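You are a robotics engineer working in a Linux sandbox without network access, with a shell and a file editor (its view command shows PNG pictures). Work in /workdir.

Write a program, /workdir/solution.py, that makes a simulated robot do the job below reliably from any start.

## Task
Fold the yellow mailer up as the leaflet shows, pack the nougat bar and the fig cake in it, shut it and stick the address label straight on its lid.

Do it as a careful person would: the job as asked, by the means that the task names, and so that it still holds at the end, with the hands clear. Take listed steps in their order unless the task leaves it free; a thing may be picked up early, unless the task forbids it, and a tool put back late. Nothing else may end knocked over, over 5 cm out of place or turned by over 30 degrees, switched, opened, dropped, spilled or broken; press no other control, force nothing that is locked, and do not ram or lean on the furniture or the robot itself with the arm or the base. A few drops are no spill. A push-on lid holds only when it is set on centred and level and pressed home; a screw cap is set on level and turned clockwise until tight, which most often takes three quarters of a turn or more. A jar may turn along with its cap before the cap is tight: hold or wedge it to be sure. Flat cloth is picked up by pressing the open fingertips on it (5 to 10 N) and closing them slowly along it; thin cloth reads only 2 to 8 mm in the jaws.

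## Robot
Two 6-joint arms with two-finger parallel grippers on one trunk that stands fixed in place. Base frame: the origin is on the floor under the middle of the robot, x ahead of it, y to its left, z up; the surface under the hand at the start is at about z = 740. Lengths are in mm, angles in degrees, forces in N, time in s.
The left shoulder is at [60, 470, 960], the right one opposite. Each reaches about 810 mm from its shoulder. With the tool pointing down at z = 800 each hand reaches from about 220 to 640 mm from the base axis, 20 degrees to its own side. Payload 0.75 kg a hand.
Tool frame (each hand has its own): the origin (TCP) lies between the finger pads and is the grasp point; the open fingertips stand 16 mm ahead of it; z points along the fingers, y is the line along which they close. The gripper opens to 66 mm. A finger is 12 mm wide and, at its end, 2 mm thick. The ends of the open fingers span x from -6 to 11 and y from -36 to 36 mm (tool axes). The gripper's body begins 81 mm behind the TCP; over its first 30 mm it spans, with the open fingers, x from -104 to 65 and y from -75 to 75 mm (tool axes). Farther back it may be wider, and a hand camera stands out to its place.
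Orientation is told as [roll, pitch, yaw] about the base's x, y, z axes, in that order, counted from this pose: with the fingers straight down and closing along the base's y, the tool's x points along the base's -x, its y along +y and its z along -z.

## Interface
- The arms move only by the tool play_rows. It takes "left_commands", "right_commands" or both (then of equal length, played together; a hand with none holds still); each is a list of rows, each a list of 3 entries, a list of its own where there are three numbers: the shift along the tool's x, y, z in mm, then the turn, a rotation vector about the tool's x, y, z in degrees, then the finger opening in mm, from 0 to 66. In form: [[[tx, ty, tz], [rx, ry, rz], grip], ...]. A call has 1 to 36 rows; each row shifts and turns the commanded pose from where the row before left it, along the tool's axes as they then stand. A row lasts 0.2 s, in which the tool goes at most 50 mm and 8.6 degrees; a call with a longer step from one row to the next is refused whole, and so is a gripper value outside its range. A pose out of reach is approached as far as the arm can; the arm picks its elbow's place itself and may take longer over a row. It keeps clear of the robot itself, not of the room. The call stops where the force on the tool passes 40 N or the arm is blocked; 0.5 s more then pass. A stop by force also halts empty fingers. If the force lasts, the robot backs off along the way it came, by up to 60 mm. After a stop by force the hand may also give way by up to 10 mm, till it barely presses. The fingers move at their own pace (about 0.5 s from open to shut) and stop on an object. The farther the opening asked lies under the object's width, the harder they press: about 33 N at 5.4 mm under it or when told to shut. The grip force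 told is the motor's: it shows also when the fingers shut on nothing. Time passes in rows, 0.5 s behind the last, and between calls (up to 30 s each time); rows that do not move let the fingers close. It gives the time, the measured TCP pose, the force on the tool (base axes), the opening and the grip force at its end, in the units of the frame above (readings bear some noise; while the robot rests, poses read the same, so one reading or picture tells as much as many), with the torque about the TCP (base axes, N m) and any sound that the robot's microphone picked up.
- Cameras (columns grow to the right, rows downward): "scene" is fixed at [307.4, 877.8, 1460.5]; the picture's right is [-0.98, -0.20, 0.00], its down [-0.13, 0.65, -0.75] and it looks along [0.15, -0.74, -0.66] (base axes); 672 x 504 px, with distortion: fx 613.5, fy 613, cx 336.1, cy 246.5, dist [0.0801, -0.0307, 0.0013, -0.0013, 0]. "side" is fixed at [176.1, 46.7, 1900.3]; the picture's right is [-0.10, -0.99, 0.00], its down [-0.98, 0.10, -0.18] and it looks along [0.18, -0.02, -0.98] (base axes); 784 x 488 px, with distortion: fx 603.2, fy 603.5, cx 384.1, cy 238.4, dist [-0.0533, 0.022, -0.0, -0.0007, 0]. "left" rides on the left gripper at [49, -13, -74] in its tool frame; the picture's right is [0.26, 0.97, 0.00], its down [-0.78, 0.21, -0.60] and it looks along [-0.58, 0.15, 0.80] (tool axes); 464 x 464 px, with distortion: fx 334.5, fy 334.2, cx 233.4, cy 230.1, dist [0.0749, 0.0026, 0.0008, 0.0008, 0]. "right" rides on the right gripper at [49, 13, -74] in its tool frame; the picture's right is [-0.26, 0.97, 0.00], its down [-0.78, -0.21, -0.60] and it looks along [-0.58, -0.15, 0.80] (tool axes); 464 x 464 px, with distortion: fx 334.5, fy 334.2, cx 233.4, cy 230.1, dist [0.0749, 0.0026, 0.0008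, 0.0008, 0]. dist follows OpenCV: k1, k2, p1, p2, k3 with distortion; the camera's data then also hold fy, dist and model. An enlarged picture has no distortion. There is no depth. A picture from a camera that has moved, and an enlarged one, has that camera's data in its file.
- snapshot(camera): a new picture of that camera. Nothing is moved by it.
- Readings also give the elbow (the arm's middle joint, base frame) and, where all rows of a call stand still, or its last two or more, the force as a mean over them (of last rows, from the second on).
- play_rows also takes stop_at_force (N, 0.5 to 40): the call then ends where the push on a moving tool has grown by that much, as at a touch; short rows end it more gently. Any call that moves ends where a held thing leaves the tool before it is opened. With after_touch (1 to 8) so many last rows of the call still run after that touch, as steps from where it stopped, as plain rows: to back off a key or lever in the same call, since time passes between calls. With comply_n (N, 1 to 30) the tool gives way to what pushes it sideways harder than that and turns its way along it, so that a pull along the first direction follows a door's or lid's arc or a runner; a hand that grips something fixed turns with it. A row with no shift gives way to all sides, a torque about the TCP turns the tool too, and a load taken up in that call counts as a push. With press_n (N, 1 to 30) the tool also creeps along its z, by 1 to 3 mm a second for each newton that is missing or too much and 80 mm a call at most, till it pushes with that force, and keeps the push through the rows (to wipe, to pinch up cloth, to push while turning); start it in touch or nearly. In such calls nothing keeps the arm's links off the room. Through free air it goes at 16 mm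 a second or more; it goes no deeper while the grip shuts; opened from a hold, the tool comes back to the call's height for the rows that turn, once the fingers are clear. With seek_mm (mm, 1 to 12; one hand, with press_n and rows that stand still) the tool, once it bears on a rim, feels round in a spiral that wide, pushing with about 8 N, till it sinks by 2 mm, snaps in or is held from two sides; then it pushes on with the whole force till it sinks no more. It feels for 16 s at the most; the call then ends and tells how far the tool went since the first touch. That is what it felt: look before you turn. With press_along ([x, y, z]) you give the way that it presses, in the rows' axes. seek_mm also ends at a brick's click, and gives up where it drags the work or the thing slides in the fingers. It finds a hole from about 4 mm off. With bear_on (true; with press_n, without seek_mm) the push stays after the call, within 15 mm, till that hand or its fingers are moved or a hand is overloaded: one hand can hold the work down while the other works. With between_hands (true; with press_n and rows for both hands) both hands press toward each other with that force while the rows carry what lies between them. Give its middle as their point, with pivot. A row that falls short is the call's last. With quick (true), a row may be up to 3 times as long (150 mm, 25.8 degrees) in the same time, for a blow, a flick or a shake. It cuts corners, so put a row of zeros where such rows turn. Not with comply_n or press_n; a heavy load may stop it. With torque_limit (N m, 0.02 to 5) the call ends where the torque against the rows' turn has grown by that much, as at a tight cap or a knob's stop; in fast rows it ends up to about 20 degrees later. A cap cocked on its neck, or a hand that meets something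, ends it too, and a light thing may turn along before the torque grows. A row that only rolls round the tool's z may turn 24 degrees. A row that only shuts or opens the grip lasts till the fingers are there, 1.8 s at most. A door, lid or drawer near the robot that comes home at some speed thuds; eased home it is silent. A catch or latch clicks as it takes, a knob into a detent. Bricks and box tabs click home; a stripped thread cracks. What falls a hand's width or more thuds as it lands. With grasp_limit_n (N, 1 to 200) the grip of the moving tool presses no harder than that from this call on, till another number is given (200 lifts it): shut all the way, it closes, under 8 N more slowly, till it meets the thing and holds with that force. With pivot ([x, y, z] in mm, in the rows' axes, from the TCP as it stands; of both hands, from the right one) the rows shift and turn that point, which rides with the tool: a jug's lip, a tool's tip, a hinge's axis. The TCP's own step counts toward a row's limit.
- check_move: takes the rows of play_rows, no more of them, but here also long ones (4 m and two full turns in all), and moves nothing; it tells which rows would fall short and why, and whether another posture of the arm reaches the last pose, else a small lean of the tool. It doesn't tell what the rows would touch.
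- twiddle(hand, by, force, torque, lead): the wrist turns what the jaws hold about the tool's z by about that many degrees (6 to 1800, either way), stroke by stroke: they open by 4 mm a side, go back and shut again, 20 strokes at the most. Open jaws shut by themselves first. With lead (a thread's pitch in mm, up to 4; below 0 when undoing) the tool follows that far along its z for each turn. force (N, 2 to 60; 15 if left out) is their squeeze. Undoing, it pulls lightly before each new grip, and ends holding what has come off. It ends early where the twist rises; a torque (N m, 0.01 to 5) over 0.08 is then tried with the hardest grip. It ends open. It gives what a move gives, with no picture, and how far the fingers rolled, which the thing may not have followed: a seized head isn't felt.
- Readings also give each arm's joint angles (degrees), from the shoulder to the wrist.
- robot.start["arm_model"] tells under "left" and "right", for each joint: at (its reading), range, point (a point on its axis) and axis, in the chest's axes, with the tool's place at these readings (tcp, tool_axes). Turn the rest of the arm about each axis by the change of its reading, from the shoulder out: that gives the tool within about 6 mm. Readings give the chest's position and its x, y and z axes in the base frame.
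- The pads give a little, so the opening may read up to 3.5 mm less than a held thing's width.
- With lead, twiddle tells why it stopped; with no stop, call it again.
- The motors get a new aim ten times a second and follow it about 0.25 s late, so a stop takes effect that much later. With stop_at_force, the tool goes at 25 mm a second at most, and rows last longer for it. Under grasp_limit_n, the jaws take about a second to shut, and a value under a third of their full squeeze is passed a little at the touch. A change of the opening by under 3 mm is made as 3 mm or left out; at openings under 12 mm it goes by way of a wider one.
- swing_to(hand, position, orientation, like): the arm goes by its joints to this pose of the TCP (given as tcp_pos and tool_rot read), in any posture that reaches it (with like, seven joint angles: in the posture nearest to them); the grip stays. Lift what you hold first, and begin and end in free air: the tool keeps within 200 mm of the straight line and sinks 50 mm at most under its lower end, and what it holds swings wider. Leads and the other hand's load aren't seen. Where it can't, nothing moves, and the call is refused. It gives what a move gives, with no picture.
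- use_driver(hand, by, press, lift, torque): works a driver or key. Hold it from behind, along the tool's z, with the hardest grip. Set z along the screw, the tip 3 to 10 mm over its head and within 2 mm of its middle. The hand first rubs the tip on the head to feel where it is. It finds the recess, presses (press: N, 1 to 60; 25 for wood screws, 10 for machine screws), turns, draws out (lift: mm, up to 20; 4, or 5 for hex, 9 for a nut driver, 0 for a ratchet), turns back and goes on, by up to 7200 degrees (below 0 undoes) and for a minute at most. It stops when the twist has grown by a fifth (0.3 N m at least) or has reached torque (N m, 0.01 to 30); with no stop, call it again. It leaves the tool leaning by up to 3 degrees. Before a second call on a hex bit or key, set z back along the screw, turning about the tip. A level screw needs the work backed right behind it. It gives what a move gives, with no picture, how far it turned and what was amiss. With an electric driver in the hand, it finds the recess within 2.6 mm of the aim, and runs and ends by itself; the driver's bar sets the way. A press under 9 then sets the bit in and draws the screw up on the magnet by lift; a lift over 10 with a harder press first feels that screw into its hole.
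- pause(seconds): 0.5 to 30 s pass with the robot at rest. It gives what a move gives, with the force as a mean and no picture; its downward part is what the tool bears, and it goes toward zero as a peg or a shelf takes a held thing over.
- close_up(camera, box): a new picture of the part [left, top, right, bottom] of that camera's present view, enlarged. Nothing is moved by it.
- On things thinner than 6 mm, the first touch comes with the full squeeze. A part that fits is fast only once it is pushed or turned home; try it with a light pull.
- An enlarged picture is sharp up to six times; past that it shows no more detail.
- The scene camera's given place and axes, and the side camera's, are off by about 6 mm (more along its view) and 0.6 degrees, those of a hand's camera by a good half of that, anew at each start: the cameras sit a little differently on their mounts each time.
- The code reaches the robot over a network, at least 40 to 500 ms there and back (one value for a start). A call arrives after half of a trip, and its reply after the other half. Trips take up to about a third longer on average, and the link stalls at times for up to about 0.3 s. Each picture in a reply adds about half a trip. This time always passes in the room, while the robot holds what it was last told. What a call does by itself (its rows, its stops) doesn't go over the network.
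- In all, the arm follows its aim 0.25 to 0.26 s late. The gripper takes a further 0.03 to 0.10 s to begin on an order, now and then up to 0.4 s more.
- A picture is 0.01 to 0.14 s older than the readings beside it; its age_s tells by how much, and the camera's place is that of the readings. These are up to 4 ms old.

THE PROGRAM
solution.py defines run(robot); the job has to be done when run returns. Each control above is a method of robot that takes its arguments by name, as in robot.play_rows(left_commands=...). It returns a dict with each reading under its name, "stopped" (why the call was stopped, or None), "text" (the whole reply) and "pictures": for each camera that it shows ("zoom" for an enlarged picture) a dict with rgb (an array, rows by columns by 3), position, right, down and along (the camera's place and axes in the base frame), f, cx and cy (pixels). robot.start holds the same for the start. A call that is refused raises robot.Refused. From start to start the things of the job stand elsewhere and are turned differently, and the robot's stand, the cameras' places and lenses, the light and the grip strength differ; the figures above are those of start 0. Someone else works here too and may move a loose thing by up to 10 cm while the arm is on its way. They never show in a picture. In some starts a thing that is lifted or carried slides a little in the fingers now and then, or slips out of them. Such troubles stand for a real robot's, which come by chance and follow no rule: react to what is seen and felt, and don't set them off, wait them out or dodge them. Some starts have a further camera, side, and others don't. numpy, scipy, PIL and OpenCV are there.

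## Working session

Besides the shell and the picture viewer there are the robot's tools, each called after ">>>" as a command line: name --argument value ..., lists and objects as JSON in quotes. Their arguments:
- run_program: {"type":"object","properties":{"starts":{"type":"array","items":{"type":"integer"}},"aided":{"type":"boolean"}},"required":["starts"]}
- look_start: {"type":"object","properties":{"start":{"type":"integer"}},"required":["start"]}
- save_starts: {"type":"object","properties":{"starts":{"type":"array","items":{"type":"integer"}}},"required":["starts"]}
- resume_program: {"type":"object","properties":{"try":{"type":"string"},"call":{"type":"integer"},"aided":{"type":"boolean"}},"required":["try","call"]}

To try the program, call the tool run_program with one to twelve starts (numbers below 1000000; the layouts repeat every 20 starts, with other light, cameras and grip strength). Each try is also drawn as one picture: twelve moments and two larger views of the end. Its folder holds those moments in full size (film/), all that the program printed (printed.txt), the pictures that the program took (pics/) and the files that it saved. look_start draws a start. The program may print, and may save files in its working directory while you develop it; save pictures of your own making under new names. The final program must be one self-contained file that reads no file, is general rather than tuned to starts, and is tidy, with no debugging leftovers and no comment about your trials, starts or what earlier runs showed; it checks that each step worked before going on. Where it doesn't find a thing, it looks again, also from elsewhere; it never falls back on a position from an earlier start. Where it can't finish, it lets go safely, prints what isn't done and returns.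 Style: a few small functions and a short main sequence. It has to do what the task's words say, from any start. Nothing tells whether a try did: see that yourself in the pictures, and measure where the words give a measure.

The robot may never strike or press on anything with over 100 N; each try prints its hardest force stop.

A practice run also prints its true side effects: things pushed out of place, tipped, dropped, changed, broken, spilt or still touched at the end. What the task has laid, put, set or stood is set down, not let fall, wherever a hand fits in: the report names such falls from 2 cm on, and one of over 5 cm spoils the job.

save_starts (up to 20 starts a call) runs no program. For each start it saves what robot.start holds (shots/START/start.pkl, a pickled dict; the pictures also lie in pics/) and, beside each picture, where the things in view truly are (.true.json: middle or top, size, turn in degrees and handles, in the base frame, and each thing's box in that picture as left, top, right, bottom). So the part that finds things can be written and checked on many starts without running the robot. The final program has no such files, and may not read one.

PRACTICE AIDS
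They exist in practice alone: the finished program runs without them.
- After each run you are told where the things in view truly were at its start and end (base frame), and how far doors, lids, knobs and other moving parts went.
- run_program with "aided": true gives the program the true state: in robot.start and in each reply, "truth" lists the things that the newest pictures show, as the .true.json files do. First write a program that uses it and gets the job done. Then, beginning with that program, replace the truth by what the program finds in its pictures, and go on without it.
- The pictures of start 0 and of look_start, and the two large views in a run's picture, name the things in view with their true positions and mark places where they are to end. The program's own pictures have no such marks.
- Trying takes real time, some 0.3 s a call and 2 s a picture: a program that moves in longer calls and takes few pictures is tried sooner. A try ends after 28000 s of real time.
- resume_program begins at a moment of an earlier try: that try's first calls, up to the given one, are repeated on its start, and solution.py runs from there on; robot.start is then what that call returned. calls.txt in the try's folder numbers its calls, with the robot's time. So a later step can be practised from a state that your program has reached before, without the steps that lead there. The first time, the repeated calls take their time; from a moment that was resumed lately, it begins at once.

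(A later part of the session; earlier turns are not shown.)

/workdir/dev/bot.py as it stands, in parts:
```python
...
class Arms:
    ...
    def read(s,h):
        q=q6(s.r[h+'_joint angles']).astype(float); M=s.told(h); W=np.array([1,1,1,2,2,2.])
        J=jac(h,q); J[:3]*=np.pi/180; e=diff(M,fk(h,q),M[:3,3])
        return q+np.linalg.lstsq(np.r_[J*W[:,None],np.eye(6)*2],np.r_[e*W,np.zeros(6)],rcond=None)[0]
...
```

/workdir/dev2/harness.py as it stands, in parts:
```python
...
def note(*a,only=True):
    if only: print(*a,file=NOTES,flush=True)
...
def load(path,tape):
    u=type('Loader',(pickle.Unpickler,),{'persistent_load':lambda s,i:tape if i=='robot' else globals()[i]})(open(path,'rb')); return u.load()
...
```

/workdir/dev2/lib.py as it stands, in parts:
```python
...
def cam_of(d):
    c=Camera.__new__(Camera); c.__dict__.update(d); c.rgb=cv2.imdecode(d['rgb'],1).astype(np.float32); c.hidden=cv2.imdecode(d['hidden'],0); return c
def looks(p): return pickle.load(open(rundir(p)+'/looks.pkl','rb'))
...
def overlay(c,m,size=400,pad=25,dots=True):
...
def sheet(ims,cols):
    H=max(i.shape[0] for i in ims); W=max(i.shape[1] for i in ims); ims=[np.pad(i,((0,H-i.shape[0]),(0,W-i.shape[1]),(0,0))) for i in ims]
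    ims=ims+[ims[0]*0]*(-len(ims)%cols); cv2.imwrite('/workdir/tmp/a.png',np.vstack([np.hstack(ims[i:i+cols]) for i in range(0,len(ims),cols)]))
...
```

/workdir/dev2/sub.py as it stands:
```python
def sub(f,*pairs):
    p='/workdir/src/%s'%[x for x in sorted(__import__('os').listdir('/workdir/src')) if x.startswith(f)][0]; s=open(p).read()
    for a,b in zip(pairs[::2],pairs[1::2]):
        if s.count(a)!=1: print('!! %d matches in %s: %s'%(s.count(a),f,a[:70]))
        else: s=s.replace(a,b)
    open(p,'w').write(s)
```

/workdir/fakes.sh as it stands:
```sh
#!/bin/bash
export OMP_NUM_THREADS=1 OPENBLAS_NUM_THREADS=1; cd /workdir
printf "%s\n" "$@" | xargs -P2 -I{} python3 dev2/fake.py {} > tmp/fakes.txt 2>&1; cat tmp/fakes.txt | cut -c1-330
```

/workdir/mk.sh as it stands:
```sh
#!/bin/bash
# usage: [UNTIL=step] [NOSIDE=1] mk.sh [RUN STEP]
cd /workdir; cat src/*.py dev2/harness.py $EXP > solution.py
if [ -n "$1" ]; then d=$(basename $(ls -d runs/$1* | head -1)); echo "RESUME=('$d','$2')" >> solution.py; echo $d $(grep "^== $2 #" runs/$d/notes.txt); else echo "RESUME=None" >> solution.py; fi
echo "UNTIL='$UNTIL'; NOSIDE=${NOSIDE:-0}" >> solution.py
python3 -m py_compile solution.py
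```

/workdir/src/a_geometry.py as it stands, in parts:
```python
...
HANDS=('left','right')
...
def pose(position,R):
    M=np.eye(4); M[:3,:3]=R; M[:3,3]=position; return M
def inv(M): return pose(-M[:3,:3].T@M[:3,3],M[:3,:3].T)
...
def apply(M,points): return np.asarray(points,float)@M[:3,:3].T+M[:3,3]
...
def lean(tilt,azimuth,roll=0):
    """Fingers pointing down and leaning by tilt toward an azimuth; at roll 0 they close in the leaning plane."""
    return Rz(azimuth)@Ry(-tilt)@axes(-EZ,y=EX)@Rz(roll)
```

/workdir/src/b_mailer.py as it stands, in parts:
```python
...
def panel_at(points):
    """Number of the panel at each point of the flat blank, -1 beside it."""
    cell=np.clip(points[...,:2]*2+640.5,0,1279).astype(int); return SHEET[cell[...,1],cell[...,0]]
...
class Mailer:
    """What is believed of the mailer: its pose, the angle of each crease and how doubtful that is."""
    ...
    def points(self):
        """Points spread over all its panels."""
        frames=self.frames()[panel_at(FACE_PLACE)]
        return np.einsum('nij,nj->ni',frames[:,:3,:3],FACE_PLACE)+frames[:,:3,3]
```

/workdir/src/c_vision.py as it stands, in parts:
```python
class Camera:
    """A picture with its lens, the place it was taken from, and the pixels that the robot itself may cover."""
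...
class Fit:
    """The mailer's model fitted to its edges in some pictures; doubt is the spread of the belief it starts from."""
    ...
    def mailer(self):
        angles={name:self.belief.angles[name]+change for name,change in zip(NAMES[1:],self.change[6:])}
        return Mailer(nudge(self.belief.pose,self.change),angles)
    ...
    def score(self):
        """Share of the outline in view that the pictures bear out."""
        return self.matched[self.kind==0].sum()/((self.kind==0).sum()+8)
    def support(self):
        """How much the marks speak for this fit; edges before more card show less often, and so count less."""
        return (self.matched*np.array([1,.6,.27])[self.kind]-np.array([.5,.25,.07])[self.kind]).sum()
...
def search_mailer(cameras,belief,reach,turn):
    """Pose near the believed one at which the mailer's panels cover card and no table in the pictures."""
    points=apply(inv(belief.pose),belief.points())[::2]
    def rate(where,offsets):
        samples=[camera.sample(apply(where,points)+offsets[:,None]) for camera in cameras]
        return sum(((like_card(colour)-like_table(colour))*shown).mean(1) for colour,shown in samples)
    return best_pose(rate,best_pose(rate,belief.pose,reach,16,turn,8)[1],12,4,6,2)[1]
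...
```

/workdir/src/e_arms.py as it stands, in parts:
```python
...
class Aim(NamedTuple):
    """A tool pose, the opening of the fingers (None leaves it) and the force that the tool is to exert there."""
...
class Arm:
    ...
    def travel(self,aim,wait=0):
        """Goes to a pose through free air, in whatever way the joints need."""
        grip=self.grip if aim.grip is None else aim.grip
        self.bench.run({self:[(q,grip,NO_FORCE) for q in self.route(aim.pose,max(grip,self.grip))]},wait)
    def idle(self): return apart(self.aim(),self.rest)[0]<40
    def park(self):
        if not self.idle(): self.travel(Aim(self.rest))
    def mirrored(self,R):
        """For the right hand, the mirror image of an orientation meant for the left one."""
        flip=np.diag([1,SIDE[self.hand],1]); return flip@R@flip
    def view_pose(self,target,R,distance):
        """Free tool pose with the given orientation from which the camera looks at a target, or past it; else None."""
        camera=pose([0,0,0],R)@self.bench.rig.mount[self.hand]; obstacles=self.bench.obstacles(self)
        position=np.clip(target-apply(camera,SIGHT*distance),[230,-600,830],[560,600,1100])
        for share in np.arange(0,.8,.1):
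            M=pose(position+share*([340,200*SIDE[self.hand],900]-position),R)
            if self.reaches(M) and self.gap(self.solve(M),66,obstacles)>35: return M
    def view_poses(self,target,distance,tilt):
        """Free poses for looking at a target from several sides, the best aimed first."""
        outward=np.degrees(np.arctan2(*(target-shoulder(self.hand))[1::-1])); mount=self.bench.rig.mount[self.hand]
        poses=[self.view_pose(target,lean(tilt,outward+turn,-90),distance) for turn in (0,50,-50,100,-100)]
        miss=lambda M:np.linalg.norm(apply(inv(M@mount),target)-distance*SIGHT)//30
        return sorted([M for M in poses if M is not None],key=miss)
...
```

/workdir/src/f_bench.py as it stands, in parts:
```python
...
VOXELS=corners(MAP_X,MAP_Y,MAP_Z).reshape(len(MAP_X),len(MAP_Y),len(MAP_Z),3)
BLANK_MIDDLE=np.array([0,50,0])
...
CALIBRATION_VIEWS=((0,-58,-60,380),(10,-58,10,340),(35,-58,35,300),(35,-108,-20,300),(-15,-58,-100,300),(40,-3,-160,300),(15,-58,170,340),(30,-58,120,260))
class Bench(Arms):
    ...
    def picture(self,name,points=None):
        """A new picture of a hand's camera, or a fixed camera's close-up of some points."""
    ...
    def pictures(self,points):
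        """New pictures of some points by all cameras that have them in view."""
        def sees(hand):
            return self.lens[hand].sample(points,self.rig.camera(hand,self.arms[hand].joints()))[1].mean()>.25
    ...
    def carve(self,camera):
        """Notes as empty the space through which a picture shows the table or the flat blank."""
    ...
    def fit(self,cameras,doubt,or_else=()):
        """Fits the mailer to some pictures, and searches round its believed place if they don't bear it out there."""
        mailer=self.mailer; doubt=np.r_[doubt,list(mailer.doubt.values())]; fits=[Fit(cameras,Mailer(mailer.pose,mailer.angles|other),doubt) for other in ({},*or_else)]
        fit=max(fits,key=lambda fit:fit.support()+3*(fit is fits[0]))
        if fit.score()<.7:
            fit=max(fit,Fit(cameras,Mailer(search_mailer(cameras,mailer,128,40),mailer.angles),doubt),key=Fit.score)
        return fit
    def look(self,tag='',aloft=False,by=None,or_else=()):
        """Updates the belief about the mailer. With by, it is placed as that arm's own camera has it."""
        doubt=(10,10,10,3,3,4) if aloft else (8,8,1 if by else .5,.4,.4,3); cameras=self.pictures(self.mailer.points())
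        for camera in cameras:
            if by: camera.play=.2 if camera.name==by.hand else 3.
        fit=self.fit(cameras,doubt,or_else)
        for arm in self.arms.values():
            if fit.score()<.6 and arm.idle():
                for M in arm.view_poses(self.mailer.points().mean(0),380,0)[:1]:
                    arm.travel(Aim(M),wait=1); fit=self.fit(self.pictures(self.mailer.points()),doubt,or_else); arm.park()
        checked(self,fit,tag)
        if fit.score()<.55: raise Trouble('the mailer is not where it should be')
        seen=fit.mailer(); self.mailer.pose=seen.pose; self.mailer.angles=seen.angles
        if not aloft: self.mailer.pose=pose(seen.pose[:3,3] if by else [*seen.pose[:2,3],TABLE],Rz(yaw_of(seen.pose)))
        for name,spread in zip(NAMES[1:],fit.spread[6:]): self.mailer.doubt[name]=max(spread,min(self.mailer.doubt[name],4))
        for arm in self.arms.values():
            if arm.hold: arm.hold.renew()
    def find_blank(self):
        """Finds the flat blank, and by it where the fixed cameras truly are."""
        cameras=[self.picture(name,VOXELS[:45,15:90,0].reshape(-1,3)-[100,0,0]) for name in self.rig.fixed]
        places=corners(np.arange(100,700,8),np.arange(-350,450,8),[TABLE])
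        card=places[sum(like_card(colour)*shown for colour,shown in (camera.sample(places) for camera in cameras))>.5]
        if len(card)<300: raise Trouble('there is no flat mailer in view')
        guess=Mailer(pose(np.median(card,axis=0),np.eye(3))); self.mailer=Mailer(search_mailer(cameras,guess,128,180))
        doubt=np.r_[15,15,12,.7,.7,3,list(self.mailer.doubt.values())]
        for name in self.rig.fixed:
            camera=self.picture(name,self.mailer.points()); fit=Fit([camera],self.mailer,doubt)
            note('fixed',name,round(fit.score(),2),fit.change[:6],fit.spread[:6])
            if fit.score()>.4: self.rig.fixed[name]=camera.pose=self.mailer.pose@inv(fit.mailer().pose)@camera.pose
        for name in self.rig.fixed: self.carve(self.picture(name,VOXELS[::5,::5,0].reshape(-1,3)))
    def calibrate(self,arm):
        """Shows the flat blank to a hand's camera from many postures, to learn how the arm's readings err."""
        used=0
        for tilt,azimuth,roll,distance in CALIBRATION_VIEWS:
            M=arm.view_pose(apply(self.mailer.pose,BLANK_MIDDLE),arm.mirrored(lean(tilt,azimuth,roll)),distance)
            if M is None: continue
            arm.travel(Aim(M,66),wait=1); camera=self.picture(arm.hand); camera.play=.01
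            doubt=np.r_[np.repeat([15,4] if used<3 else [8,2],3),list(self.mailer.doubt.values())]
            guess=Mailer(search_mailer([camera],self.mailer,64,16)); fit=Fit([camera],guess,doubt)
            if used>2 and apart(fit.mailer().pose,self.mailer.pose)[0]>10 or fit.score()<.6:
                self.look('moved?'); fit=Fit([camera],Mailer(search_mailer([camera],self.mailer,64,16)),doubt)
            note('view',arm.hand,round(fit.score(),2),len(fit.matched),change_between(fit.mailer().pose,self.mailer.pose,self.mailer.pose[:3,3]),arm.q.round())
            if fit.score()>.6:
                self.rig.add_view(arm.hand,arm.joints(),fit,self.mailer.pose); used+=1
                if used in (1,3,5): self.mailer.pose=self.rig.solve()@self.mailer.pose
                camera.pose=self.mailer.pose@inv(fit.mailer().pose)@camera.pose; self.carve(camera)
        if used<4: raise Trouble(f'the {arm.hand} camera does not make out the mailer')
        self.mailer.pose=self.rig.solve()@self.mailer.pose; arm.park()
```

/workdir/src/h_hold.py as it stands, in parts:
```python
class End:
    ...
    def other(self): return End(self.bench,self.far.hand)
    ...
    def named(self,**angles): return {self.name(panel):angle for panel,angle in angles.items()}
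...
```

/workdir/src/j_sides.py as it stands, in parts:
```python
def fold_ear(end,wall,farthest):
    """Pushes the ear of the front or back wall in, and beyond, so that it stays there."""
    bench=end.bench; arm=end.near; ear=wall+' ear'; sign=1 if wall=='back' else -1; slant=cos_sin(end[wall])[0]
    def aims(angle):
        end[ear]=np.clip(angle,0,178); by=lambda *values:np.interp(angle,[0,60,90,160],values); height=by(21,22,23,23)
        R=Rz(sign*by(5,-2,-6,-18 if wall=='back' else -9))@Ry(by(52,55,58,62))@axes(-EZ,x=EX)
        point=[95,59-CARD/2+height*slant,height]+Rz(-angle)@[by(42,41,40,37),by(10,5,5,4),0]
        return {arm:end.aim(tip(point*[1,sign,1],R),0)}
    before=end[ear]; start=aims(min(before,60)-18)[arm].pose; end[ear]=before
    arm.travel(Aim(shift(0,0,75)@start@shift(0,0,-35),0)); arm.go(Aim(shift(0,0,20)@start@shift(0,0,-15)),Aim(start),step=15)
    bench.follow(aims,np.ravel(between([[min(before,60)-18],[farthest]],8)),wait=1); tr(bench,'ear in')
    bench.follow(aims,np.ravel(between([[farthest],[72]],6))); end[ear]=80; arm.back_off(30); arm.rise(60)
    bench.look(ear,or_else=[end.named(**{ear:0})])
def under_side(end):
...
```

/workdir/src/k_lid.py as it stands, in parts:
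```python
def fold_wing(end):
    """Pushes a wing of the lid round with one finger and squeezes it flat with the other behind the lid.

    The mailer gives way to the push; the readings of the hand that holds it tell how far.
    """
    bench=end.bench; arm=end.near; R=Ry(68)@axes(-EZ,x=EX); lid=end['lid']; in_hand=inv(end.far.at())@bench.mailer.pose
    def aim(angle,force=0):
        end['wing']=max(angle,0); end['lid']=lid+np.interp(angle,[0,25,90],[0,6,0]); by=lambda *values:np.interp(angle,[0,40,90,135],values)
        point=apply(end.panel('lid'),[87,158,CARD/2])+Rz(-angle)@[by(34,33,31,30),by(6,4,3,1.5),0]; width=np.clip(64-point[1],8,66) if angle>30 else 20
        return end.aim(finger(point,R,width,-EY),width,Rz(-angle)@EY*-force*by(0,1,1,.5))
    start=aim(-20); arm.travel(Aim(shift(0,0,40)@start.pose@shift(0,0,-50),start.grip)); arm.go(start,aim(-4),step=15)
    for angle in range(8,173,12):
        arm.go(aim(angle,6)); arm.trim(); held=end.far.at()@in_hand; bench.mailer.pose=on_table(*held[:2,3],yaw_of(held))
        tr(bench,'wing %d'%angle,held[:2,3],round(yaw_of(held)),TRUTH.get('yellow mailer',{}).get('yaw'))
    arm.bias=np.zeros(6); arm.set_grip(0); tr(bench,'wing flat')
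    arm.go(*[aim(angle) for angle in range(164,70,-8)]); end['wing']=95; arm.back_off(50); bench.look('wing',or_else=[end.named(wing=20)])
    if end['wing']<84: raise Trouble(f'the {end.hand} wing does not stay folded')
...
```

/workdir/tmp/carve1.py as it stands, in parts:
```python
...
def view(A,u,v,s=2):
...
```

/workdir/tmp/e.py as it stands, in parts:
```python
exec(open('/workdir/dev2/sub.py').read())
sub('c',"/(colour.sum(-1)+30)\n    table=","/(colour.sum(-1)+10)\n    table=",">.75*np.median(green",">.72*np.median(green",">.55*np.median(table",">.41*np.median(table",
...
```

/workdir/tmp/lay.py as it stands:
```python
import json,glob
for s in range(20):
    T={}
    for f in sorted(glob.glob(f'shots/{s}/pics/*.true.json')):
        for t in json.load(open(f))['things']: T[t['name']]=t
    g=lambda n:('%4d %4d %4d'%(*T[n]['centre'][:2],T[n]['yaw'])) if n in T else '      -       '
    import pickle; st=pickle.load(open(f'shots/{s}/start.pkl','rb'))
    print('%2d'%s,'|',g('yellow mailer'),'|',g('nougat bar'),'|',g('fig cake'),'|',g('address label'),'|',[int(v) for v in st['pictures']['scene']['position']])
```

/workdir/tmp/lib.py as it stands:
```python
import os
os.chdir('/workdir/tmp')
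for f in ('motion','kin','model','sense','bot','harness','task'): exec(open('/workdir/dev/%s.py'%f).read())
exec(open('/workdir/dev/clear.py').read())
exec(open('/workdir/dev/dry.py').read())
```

View /workdir/tmp/a.png

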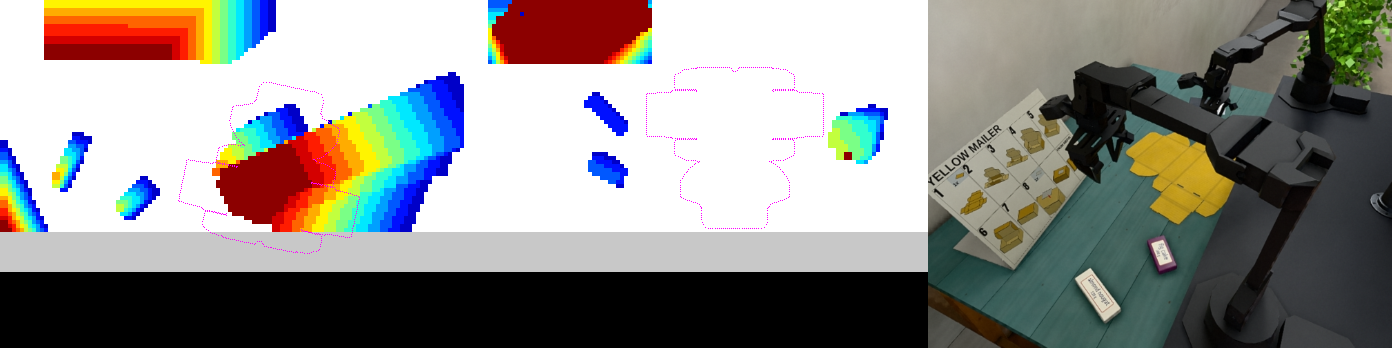

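```bash
cd /workdir && cat > tmp/s.py <<'E'
exec(open('/workdir/dev2/sub.py').read())
sub('f','''cameras=[self.picture(name,VOXELS[:45,15:90,0].reshape(-1,3)-[100,0,0]) for name in self.rig.fixed]''',
'''cameras=[self.picture(name,VOXELS[:45,15:90,0].reshape(-1,3)-[100,0,0]) for name in [*self.rig.fixed,*HANDS]]''',
'''        for name in self.rig.fixed: self.carve(self.picture(name,VOXELS[::5,::5,0].reshape(-1,3)))
''','''        for name,where in self.rig.fixed.items():
            first=Camera(self.robot.start['pictures'][name]); first.pose=where
            self.carve(first); self.carve(self.picture(name,VOXELS[::5,::5,0].reshape(-1,3)))
        self.empty|=panel_at(apply(inv(self.mailer.pose),VOXELS))>=0
''',
'''        for tilt,azimuth,roll,distance in CALIBRATION_VIEWS:
            M=arm.view_pose(apply(self.mailer.pose,BLANK_MIDDLE),arm.mirrored(lean(tilt,azimuth,roll)),distance)
''','''        for view in (None,*CALIBRATION_VIEWS):
            M=arm.view_pose(apply(self.mailer.pose,BLANK_MIDDLE),arm.mirrored(lean(*view[:3])),view[3]) if view else arm.rest
''')
E
python3 tmp/s.py; NOSIDE=1 ./mk.sh; ./fakes.sh 6 1; grep -h "view\|fixed" tmp/fake/6/notes.txt | cut -c1-120
```

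```text
right ears: the right front ear does not stay folded
right ears: the right front ear does not stay folded
right ears: the right front ear does not stay folded
right ears: the right front ear does not stay folded
6 END right ears 
1 END end place right-feeder 7#85; crease mailer-fig cake 11#113; back mailer-fig cake 10#129; left ears left-nougat bar 7#152; left side left-nougat bar 3#161; right side right-plate 3#276; label right-feeder 5#473
fixed scene 0.95 [-4.3  4.6  3.5 -0.4 -0.   0. ] [1.5 2.5 3.  0.3 0.3 0.1]
view left 0.84 238 [-4.8  3.8  4.3  0.1 -0.   0. ] [ 36. -26. 127.   5.  70. -29.]
view left 0.94 220 [ 0.4 -4.  -4.6 -0.1  0.2 -0. ] [ 57.  20.  70.  -0.  90. -31.]
view left 0.81 93 [ 0.3 -4.8 -2.8  0.8  0.5 -0.1] [  50.   24.   72.    1.   74. -108.]
view left 0.94 188 [ 2.1  0.2 -2.3 -0.4  0.3 -0.1] [  51.    7.  117.   11.   22. -142.]
view left 0.86 228 [ 1.5 -0.7  1.8 -0.4  0.2 -0.3] [  31.   32.   85.   39.   61. -166.]
view left 0.92 140 [ 0.9 -1.3 -0.4  0.2  0.1 -0.1] [ 60.  50.  35.   1. 110.  12.]
view left 0.87 135 [ 4.4  3.  -0.5 -0.3 -0.1 -0.4] [ 84.  38.  75. -44.  67. 169.]
view left 0.87 102 [ 3.5 -0.1 -1.3 -0.   0.1  0.1] [ 69.  26.  70.  -3.  69. 111.]
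view left 0.9 123 [ 1.5 -0.2  0.9 -0.4 -0.1 -0.1] [ 62.  19. 100.  -4.  31. 157.]
view right 0.94 244 [ 1.1 -6.  -1.2  1.  -0.7 -0.1] [  6. -34. 133.   9.  77. -67.]
view right 0.95 254 [-3.3 -1.6 -0.   0.3  0.2  0. ] [ 55.  18.  74.  -0.  88. -33.]
view right 0.89 151 [-3.  -1.1 -0.6  0.3  0.5  0.1] [  49.   22.   77.    2.   72. -110.]
view right 0.93 203 [-0.1  0.4 -0.1 -0.4  0.2 -0.1] [  48.    4.  121.   18.   20. -150.]
view right 0.85 219 [ 0.5 -0.6  1.3 -0.2  0.3  0.1] [  29.   31.   87.   41.   61. -169.]
view right 0.92 168 [-0.1  1.2 -0.5 -0.8 -0.1  0.1] [ 60.  50.  34.   1. 111.  12.]
view right 0.84 167 [ 1.2  0.2  1.3 -0.5  0.   0.1] [ 85.  38.  75. -43.  68. 170.]
view right 0.88 69 [ 0.7 -1.3  1.4  0.1  0.1  0.5] [ 68.  21.  78.  -2.  66. 110.]
view right 0.9 113 [ 1.6  0.1  0.3 -0.3  0.2  0.2] [ 60.  15. 106.  -2.  29. 154.]
```

```bash
cd /workdir && awk '/== slide/,0' tmp/fake/6/notes.txt | cut -c1-200 | head -20; cat > tmp/r3.py <<'E'
exec(open('/workdir/dev2/lib.py').read())
L=[l for l in pickle.load(open('/workdir/tmp/fake/6/looks.pkl','rb')) if l['tag']=='front ear']
l=L[1]; ims=[overlay(cam_of(c),Mailer(*l['seen']),330) for c in l['cams']]+[overlay(cam_of(c),Mailer(*l['seen']),330,dots=False) for c in l['cams']]
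print(l['call'],l['belief'][1]['right front ear'],l['seen'][1]['right front ear'])
sheet(ims,len(l['cams'])*2)
E
python3 tmp/r3.py
```

```text
== slide #189 t 277.1 wall 37 pic 0 rows 1 cpu 37
look slid #193 scri 0.91 [384  99   0 -90]  front=90 back=89
== right ears #193 t 280.3 wall 38 pic 0 rows 1 cpu 38
 . ear in #196  L e[0 0 0] w8.0 g6 R e[0 0 0] w2.0 g6 click
look front ear #201 scri 0.88 [383  99   0 -90]  front=89 back=88 feR=13
 . ear in #204  L e[0 0 0] w8.0 g6 R e[0 0 0] w2.0 g6 click
look front ear #209 scri 0.88 [381  99   0 -90]  front=88 back=87 feR=13
 . ear in #212  L e[0 0 0] w8.0 g6 R e[0 0 0] w2.0 g6 click
look front ear #217 scri 0.88 [380  99   0 -90]  front=88 back=86 feR=14
TROUBLE the right front ear does not stay folded #217 
look again #225 scri 0.89 [383  98   0 -91]  front=88 back=86 feR=14?
 . ear in #228  L e[0 0 0] w8.0 g6 R e[0 0 0] w2.0 g6 click
look front ear #234 scleri 0.87 [381  99   0 -91]  front=87 back=85 feR=14
 . ear in #237  L e[0 0 0] w8.0 g6 R e[0 0 0] w2.0 g6 click
look front ear #243 scleri 0.87 [380  99   0 -91]  front=86 back=85 feR=14
 . ear in #246  L e[0 0 0] w8.0 g6 R e[0 0 0] w2.0 g6 click
look front ear #252 scleri 0.88 [378  99   0 -91]  front=86 back=84 feR=15
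TROUBLE the right front ear does not stay folded #252 
look again #261 scleri 0.91 [383  98   0 -91]  front=86 back=83 feR=15?
 . ear in #264  L e[0 0 0] w8.0 g6 R e[0 0 0] w2.0 g6 click
201 0 13.09580033195234
```

View /workdir/tmp/a.png

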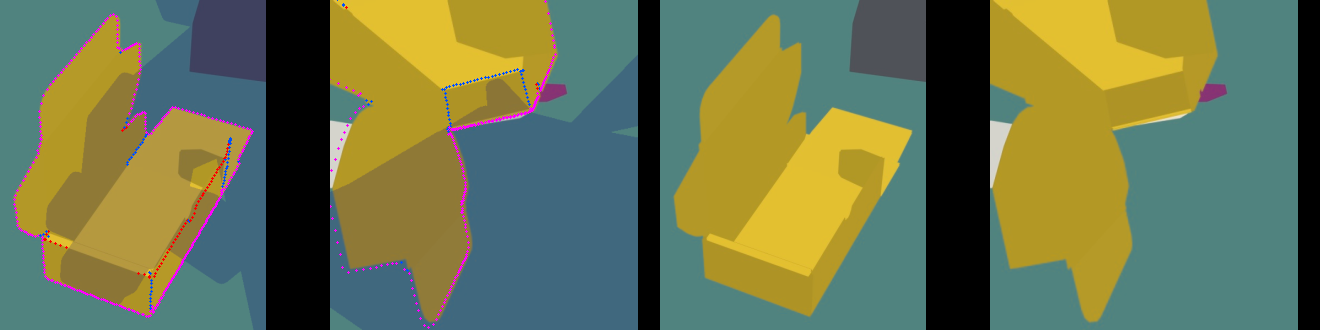

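```bash
cd /workdir && cat > tmp/s.py <<'E'
exec(open('/workdir/dev2/sub.py').read())
sub('f','''            fit=max(fit,Fit(cameras,Mailer(search_mailer(cameras,mailer,128,40),mailer.angles),doubt),key=Fit.score)
        return fit
    def look(self,tag='',aloft=False,by=None,or_else=()):
        """Updates the belief about the mailer. With by, it is placed as that arm's own camera has it."""
''','''            fit=max(fit,Fit(cameras,Mailer(search_mailer(cameras,mailer,128,40),mailer.angles),doubt),key=Fit.score)
        rivals=[other for other in fits if other.support()>fit.support()-6 and other.differs(fit)]
        fit.sure=fit.score()>.6 and not rivals; note('   rivals',[round(other.support(),1) for other in fits],only=bool(rivals))
        return fit
    def look(self,tag='',aloft=False,by=None,or_else=(),spare=None):
        """Updates the belief about the mailer; or_else lists other angles that its creases may have taken.

        With by, it is placed as that arm's own camera has it. In doubt, a resting or spare arm looks from elsewhere.
        """
''',
'''            if fit.score()<.6 and arm.idle():
                for M in arm.view_poses(self.mailer.points().mean(0),380,0)[:1]:
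                    arm.travel(Aim(M),wait=1); fit=self.fit(self.pictures(self.mailer.points()),doubt,or_else); arm.park()
''','''            if not fit.sure and (arm.idle() or arm is spare):
                for M in arm.view_poses(self.mailer.pose[:3,3],330,0)[:1]:
                    arm.travel(Aim(M),wait=1); fit=self.fit(self.pictures(self.mailer.points()),doubt,or_else)
                    if arm is not spare: arm.park()
''')
sub('c','''    def support(self):''','''    def differs(self,other):
        mine,theirs=self.mailer().angles,other.mailer().angles
        return any(abs(mine[name]-theirs[name])>20 for name in mine)
    def support(self):''')
sub('j','''or_else=[end.named(**{ear:0})])''','''or_else=[end.named(**{ear:0})],spare=arm)''')
sub('k','''or_else=[end.named(wing=20)])''','''or_else=[end.named(wing=20)],spare=arm)''')
E
python3 tmp/s.py; NOSIDE=1 ./mk.sh; ./fakes.sh 6 4; awk '/== slide/,/== right side/' tmp/fake/6/notes.txt | cut -c1-200 | head -12; python3 tmp/lay.py
```

```text
4 END end left ears left-nougat bar 5#124; left side left-nougat bar 6#133; right side right-plate 5#226; label right-feeder 9#425
right ears: the right front ear does not stay folded
6 END end right side right-plate 7#273; label right-feeder 4#467
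== slide #193 t 281.6 wall 43 pic 0 rows 1 cpu 42
look slid #197 scri 0.92 [384  99   0 -90]  front=90 back=88
== right ears #197 t 284.8 wall 43 pic 0 rows 1 cpu 43
 . ear in #200  L e[0 0 0] w8.0 g6 R e[0 0 0] w2.0 g6 click
look front ear #205 scri 0.87 [383  99   0 -90]  front=89 back=88 feR=13
 . ear in #208  L e[0 0 0] w8.0 g6 R e[0 0 0] w2.0 g6 click
look front ear #213 scri 0.87 [381  99   0 -90]  front=88 back=87 feR=13
 . ear in #216  L e[0 0 0] w8.0 g6 R e[0 0 0] w2.0 g6 click
look front ear #221 scri 0.88 [380  99   0 -91]  front=88 back=86 feR=14
TROUBLE the right front ear does not stay folded #221 
look again #229 scri 0.89 [383  98   0 -91]  front=88 back=86 feR=14?
 . ear in #232  L e[0 0 0] w8.0 g6 R e[0 0 0] w2.0 g6 click
 0 |  324  -52  -77 |  542  318  -71 |  403  312   29 |  391 -365 -125 | [307, 877, 1460]
 1 |  514   -8   89 |  523  313 -134 |  381  317   62 |  394 -289 -103 | [-306, 946, 2253]
 2 |  498   13   91 |  408  324  156 |  525  443  117 |  421 -281 -109 | [99, 857, 1566]
 3 |  233  138  -81 |  449  485  -53 |  238  419 -154 |  465 -336  -73 | [81, 1180, 1713]
 4 |  346   89 -155 |  496  336  102 |  253  360 -156 |  246 -306  -70 | [339, -515, 1708]
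 5 |  340   -4 -116 |  457  350 -177 |  298  340    9 |  510 -318 -110 | [-38, 1190, 2142]
 6 |  293    1 -102 |  381  505  155 |  289  340  135 |  347 -287  -77 | [80, 789, 1523]
 7 |  295   36 -105 |  451  324  111 |  308  386  -15 |  396 -347  -78 | [126, 614, 1684]
 8 |  354  -46  -77 |  476  322  155 |  397  473   17 |  485 -268  -84 | [751, -357, 1669]
 9 |  331   -2  172 |  267  380 -151 |  432  287   11 |  391 -366  -63 | [-272, 683, 1939]
10 |  360  169  174 |  460  310  -13 |  487  407 -175 |  468 -319  -58 | [262, 943, 1411]
11 |  333   -6  -96 |  501  412   69 |  291  330  147 |  477 -396  -68 | [581, 749, 1519]
12 |  400   37   61 |  433  518   79 |  287  420  -59 |  429 -290  -79 | [34, 894, 1528]
13 |  352   33 -171 |  372  493  -62 |  391  322 -119 |  344 -318  -85 | [156, 889, 1548]
14 |  311  121  -84 |  556  412  -69 |  407  398  109 |  466 -327  -55 | [224, 920, 1394]
15 |  328   93  -89 |  535  417 -134 |  511  614  117 |  383 -261  -93 | [128, 1006, 1448]
16 |  345  136 -122 |  529  378  163 |  306  571  108 |  303 -289 -100 | [99, 27, 1882]
17 |  322   10  -80 |  236  471    7 |  367  356 -175 |  292 -278  -91 | [-299, 960, 1666]
18 |  332   57  -64 |  465  350   77 |  233  334  106 |  331 -349  -76 | [272, 885, 1535]
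19 |  256   45 -116 |  355  379   10 |  438  526  -45 |  293 -313  -82 | [138, 961, 1457]
```

```bash
cd /workdir && NOSIDE=2 ./mk.sh
```

```text
(no output)
```

>>> run_program --starts '[120,121,138,122,123,124,125,126,127,129,130,132]' --aided true

```text
start 120: the program ran to its end; ended at 853 s after 579 calls; force stops 0; side effects: none; picture: runs/078_start120/film.png
truly, at the start (base frame, mm): yellow mailer middle [324.0, -52.0, 741.0], turned -77.0 degrees; nougat bar middle [542.0, 318.0, 748.0], turned -71.0 degrees; yellow mailer inside top [328.0, -51.0, 743.0], turned -77.0 degrees; fig cake middle [403.0, 312.0, 749.0], turned 29.0 degrees; address label middle [391.0, -365.0, 816.0], turned -125.0 degrees; yellow mailer right outer wall middle [353.0, -176.0, 741.0], turned to -0.0 degrees (shut 90.0, open 0.0); yellow mailer right wall top middle [361.0, -208.0, 741.0], turned to 0.0 degrees (shut 90.0, open 0.0); yellow mailer right front ear middle [267.0, -190.0, 741.0], turned to -0.0 degrees (shut 90.0, open 0.0); yellow mailer front wall middle [238.0, -72.0, 741.0], turned to 0.0 degrees (shut 90.0, open 0.0); yellow mailer right back ear middle [436.0, -149.0, 741.0], turned to 0.0 degrees (shut 90.0, open 0.0); yellow mailer back wall middle [410.0, -31.0, 741.0], turned to -0.0 degrees (shut 90.0, open 0.0); yellow mailer right inner wall middle [368.0, -240.0, 741.0], turned to 0.0 degrees (shut 90.0, open 0.0); yellow mailer left lid wing middle [470.0, 95.0, 741.0], turned to 0.0 degrees (shut 90.0, open 0.0); yellow mailer left back ear middle [381.0, 86.0, 741.0], turned to 0.0 degrees (shut 90.0, open 0.0); yellow mailer left inner wall middle [279.0, 136.0, 741.0], turned to 0.0 degrees (shut 90.0,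 open 0.0); yellow mailer right lid wing middle [521.0, -117.0, 741.0], turned to 0.0 degrees (shut 90.0, open 0.0)
truly, at the end (base frame, mm): yellow mailer middle [400.0, 87.0, 741.0], turned -93.0 degrees; nougat bar middle [378.0, 93.0, 751.0], turned 88.0 degrees; yellow mailer inside top [404.0, 87.0, 743.0], turned -93.0 degrees; fig cake middle [427.0, 86.0, 752.0], turned 87.0 degrees; address label middle [399.0, 89.0, 800.0], turned -91.0 degrees; yellow mailer left wall top middle [405.0, 182.0, 800.0], turned to 91.7 degrees (shut 90.0, open 0.0); yellow mailer left outer wall middle [405.0, 186.0, 771.0], turned to 89.5 degrees (shut 90.0, open 0.0); yellow mailer left back ear middle [437.0, 180.0, 769.0], turned to 89.5 degrees (shut 90.0, open 0.0); yellow mailer left lid wing middle [405.0, 174.0, 776.0], turned to 90.4 degrees (shut 90.0, open 0.0); yellow mailer left inner wall middle [405.0, 178.0, 771.0], turned to 87.6 degrees (shut 90.0, open 0.0); yellow mailer left front ear middle [372.0, 184.0, 770.0], turned to 89.5 degrees (shut 90.0, open 0.0); label feeder middle [438.0, -399.0, 777.0], turned -126.0 degrees; yellow mailer lid middle [401.0, 87.0, 798.0], turned to 91.5 degrees (shut 90.0, open 0.0); yellow mailer back wall middle [459.0, 84.0, 771.0], turned to 90.8 degrees (shut 90.0, open 0.0); yellow mailer tuck flap middle [344.0, 90.0, 770.0], turned to 88.0 degrees (shut 90.0, open 0.0); yellow mailer front wall middle [341.0, 90.0, 771.0], turned to 89.5 degrees (shut 90.0, open 0.0)
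truly, parts that move: yellow mailer right outer wall turns from 90 (shut) to 0 (open) degrees: -0 at the start, -0 to 90.4 on the way, 89.5 at the end; yellow mailer right wall top turns from 90 (shut) to 0 (open) degrees: 0 at the start, -0.1 to 99.6 on the way, 92.6 at the end; yellow mailer right front ear turns from 90 (shut) to 0 (open) degrees: -0 at the start, -6.9 to 158.9 on the way, 89.5 at the end; yellow mailer front wall turns from 90 (shut) to 0 (open) degrees: 0 at the start, 0 to 140.7 on the way, 89.5 at the end; yellow mailer right back ear turns from 90 (shut) to 0 (open) degrees: 0 at the start, 0 to 162.1 on the way, 89.5 at the end; yellow mailer back wall turns from 90 (shut) to 0 (open) degrees: -0 at the start, -0 to 99.8 on the way, 90.8 at the end; yellow mailer right inner wall turns from 90 (shut) to 0 (open) degrees: 0 at the start, 0 to 109.3 on the way, 86.7 at the end; yellow mailer left lid wing turns from 90 (shut) to 0 (open) degrees: 0 at the start, 0 to 172 on the way, 90.4 at the end
survey: 66.1 is not a number from 0 to 66

start 121: the program ran to its end; ended at 392 s after 209 calls; force stops 2, the hardest at 48 N; side effects: none; picture: runs/078_start121/film.png
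truly, at the start (base frame, mm): yellow mailer middle [514.0, -8.0, 741.0], turned 88.0 degrees; nougat bar middle [523.0, 313.0, 748.0], turned -134.0 degrees; yellow mailer inside top [510.0, -8.0, 743.0], turned 88.0 degrees; fig cake middle [381.0, 317.0, 749.0], turned 62.0 degrees; address label middle [394.0, -290.0, 816.0], turned -103.0 degrees; yellow mailer right lid wing middle [340.0, 105.0, 741.0], turned to 0.0 degrees (shut 90.0, open 0.0); yellow mailer right back ear middle [430.0, 115.0, 741.0], turned to 0.0 degrees (shut 90.0, open 0.0); yellow mailer left lid wing middle [335.0, -112.0, 741.0], turned to 0.0 degrees (shut 90.0, open 0.0); yellow mailer lid middle [339.0, -3.0, 741.0], turned to -0.0 degrees (shut 90.0, open 0.0); yellow mailer back wall middle [425.0, -6.0, 741.0], turned to -0.0 degrees (shut 90.0, open 0.0); yellow mailer left back ear middle [424.0, -127.0, 741.0], turned to 0.0 degrees (shut 90.0, open 0.0); yellow mailer tuck flap middle [255.0, -1.0, 741.0], turned to -0.0 degrees (shut 90.0, open 0.0); yellow mailer right inner wall middle [519.0, 185.0, 741.0], turned to 0.0 degrees (shut 90.0, open 0.0); yellow mailer right wall top middle [518.0, 153.0, 741.0], turned to 0.0 degrees (shut 90.0, open 0.0); yellow mailer right outer wall middle [517.0, 120.0, 741.0], turned to -0.0 degrees (shut 90.0, open 0.0); yellow mailer left outer wall middle [511.0, -136.0, 741.0], turned to -0.0 degrees (shut 90.0, open 0.0)
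truly, at the end (base frame, mm): yellow mailer middle [388.0, -11.0, 742.0], turned -99.0 degrees; nougat bar middle [523.0, 313.0, 748.0], turned -134.0 degrees; yellow mailer inside top [392.0, -11.0, 743.0], turned -99.0 degrees; fig cake middle [381.0, 317.0, 749.0], turned 62.0 degrees; address label middle [394.0, -290.0, 815.0], turned -103.0 degrees; label feeder middle [451.0, -303.0, 777.0], turned -103.0 degrees; yellow mailer right inner wall middle [359.0, -202.0, 742.0], turned to -0.0 degrees (shut 90.0, open 0.0); yellow mailer right wall top middle [364.0, -170.0, 742.0], turned to 0.5 degrees (shut 90.0, open 0.0); yellow mailer left inner wall middle [418.0, 180.0, 742.0], turned to 0.0 degrees (shut 90.0, open 0.0); yellow mailer left front ear middle [321.0, 122.0, 742.0], turned to 0.0 degrees (shut 90.0, open 0.0); yellow mailer right front ear middle [284.0, -117.0, 742.0], turned to 0.0 degrees (shut 90.0, open 0.0); yellow mailer right outer wall middle [369.0, -137.0, 742.0], turned to -0.0 degrees (shut 90.0, open 0.0); yellow mailer left wall top middle [413.0, 148.0, 742.0], turned to -0.0 degrees (shut 90.0, open 0.0); yellow mailer left outer wall middle [408.0, 116.0, 742.0], turned to 0.0 degrees (shut 90.0, open 0.0); yellow mailer right back ear middle [456.0, -144.0, 742.0], turned to 0.0 degrees (shut 90.0, open 0.0)
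truly, parts that move: yellow mailer right lid wing turns from 90 (shut) to 0 (open) degrees: 0 at the start, 0 to 0 on the way, 0 at the end; yellow mailer right back ear turns from 90 (shut) to 0 (open) degrees: 0 at the start, 0 to 0 on the way, 0 at the end; yellow mailer left lid wing turns from 90 (shut) to 0 (open) degrees: 0 at the start, 0 to 0 on the way, 0 at the end; yellow mailer lid turns from 90 (shut) to 0 (open) degrees: -0 at the start, -0 to -0 on the way, -0 at the end; yellow mailer back wall turns from 90 (shut) to 0 (open) degrees: -0 at the start, -0 to 2.4 on the way, -0 at the end; yellow mailer left back ear turns from 90 (shut) to 0 (open) degrees: 0 at the start, 0 to 0 on the way, 0 at the end; yellow mailer tuck flap turns from 90 (shut) to 0 (open) degrees: -0 at the start, -0 to -0 on the way, 0 at the end; yellow mailer right inner wall turns from 90 (shut) to 0 (open) degrees: 0 at the start, 0 to 0 on the way, -0 at the end
front: the front wall slipped off the finger
front: stopped in row 5 (right hand): the force on the tool passed its limit at 40 N (the readings are from after the stop); the commanded pose is now the measured one
front: the front wall slipped off the finger
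front: stopped in row 1 (right hand): the force on the tool passed its limit at 48 N (the readings are from after the stop); the commanded pose is now the measured one

start 138: the program ran to its end; ended at 630 s after 370 calls; force stops 1, the hardest at 40 N; side effects: none; picture: runs/078_start138/film.png
truly, at the start (base frame, mm): yellow mailer middle [332.0, 57.0, 741.0], turned -64.0 degrees; nougat bar middle [465.0, 350.0, 748.0], turned 77.0 degrees; yellow mailer inside top [335.0, 59.0, 743.0], turned -64.0 degrees; fig cake middle [233.0, 334.0, 749.0], turned 106.0 degrees; address label middle [331.0, -349.0, 816.0], turned -76.0 degrees; yellow mailer right outer wall middle [388.0, -58.0, 741.0], turned to -0.0 degrees (shut 90.0, open 0.0); yellow mailer right front ear middle [306.0, -90.0, 741.0], turned to -0.0 degrees (shut 90.0, open 0.0); yellow mailer right wall top middle [402.0, -87.0, 741.0], turned to 0.0 degrees (shut 90.0, open 0.0); yellow mailer right inner wall middle [416.0, -116.0, 741.0], turned to 0.0 degrees (shut 90.0, open 0.0); yellow mailer right back ear middle [463.0, -13.0, 741.0], turned to 0.0 degrees (shut 90.0, open 0.0); yellow mailer front wall middle [252.0, 19.0, 741.0], turned to 0.0 degrees (shut 90.0, open 0.0); yellow mailer back wall middle [411.0, 96.0, 741.0], turned to -0.0 degrees (shut 90.0, open 0.0); yellow mailer left back ear middle [357.0, 204.0, 741.0], turned to 0.0 degrees (shut 90.0, open 0.0); yellow mailer right lid wing middle [538.0, 37.0, 741.0], turned to 0.0 degrees (shut 90.0, open 0.0); yellow mailer left wall top middle [261.0, 202.0, 741.0], turned to 0.0 degrees (shut 90.0, open 0.0); yellow mailer left inner wall middle [247.0, 231.0, 741.0], turned to 0.0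 degrees (shut 90.0, open 0.0)
truly, at the end (base frame, mm): yellow mailer middle [463.0, 11.0, 742.0], turned -110.0 degrees; nougat bar middle [465.0, 350.0, 748.0], turned 77.0 degrees; yellow mailer inside top [467.0, 9.0, 743.0], turned -110.0 degrees; fig cake middle [233.0, 334.0, 749.0], turned 106.0 degrees; address label middle [331.0, -349.0, 816.0], turned -76.0 degrees; label feeder middle [387.0, -336.0, 777.0], turned -76.0 degrees; yellow mailer right inner wall middle [397.0, -171.0, 742.0], turned to -0.1 degrees (shut 90.0, open 0.0); yellow mailer right wall top middle [408.0, -140.0, 742.0], turned to -0.0 degrees (shut 90.0, open 0.0); yellow mailer left front ear middle [451.0, 121.0, 778.0], turned to 79.3 degrees (shut 90.0, open 0.0); yellow mailer right front ear middle [353.0, -78.0, 766.0], turned to -1.1 degrees (shut 90.0, open 0.0); yellow mailer left wall top middle [510.0, 139.0, 790.0], turned to 37.4 degrees (shut 90.0, open 0.0); yellow mailer right outer wall middle [419.0, -110.0, 742.0], turned to 0.1 degrees (shut 90.0, open 0.0); yellow mailer left inner wall middle [502.0, 116.0, 808.0], turned to 61.8 degrees (shut 90.0, open 0.0); yellow mailer right back ear middle [495.0, -130.0, 762.0], turned to 0.3 degrees (shut 90.0, open 0.0); yellow mailer right lid wing middle [556.0, -139.0, 828.0], turned to 1.2 degrees (shut 90.0, open 0.0)
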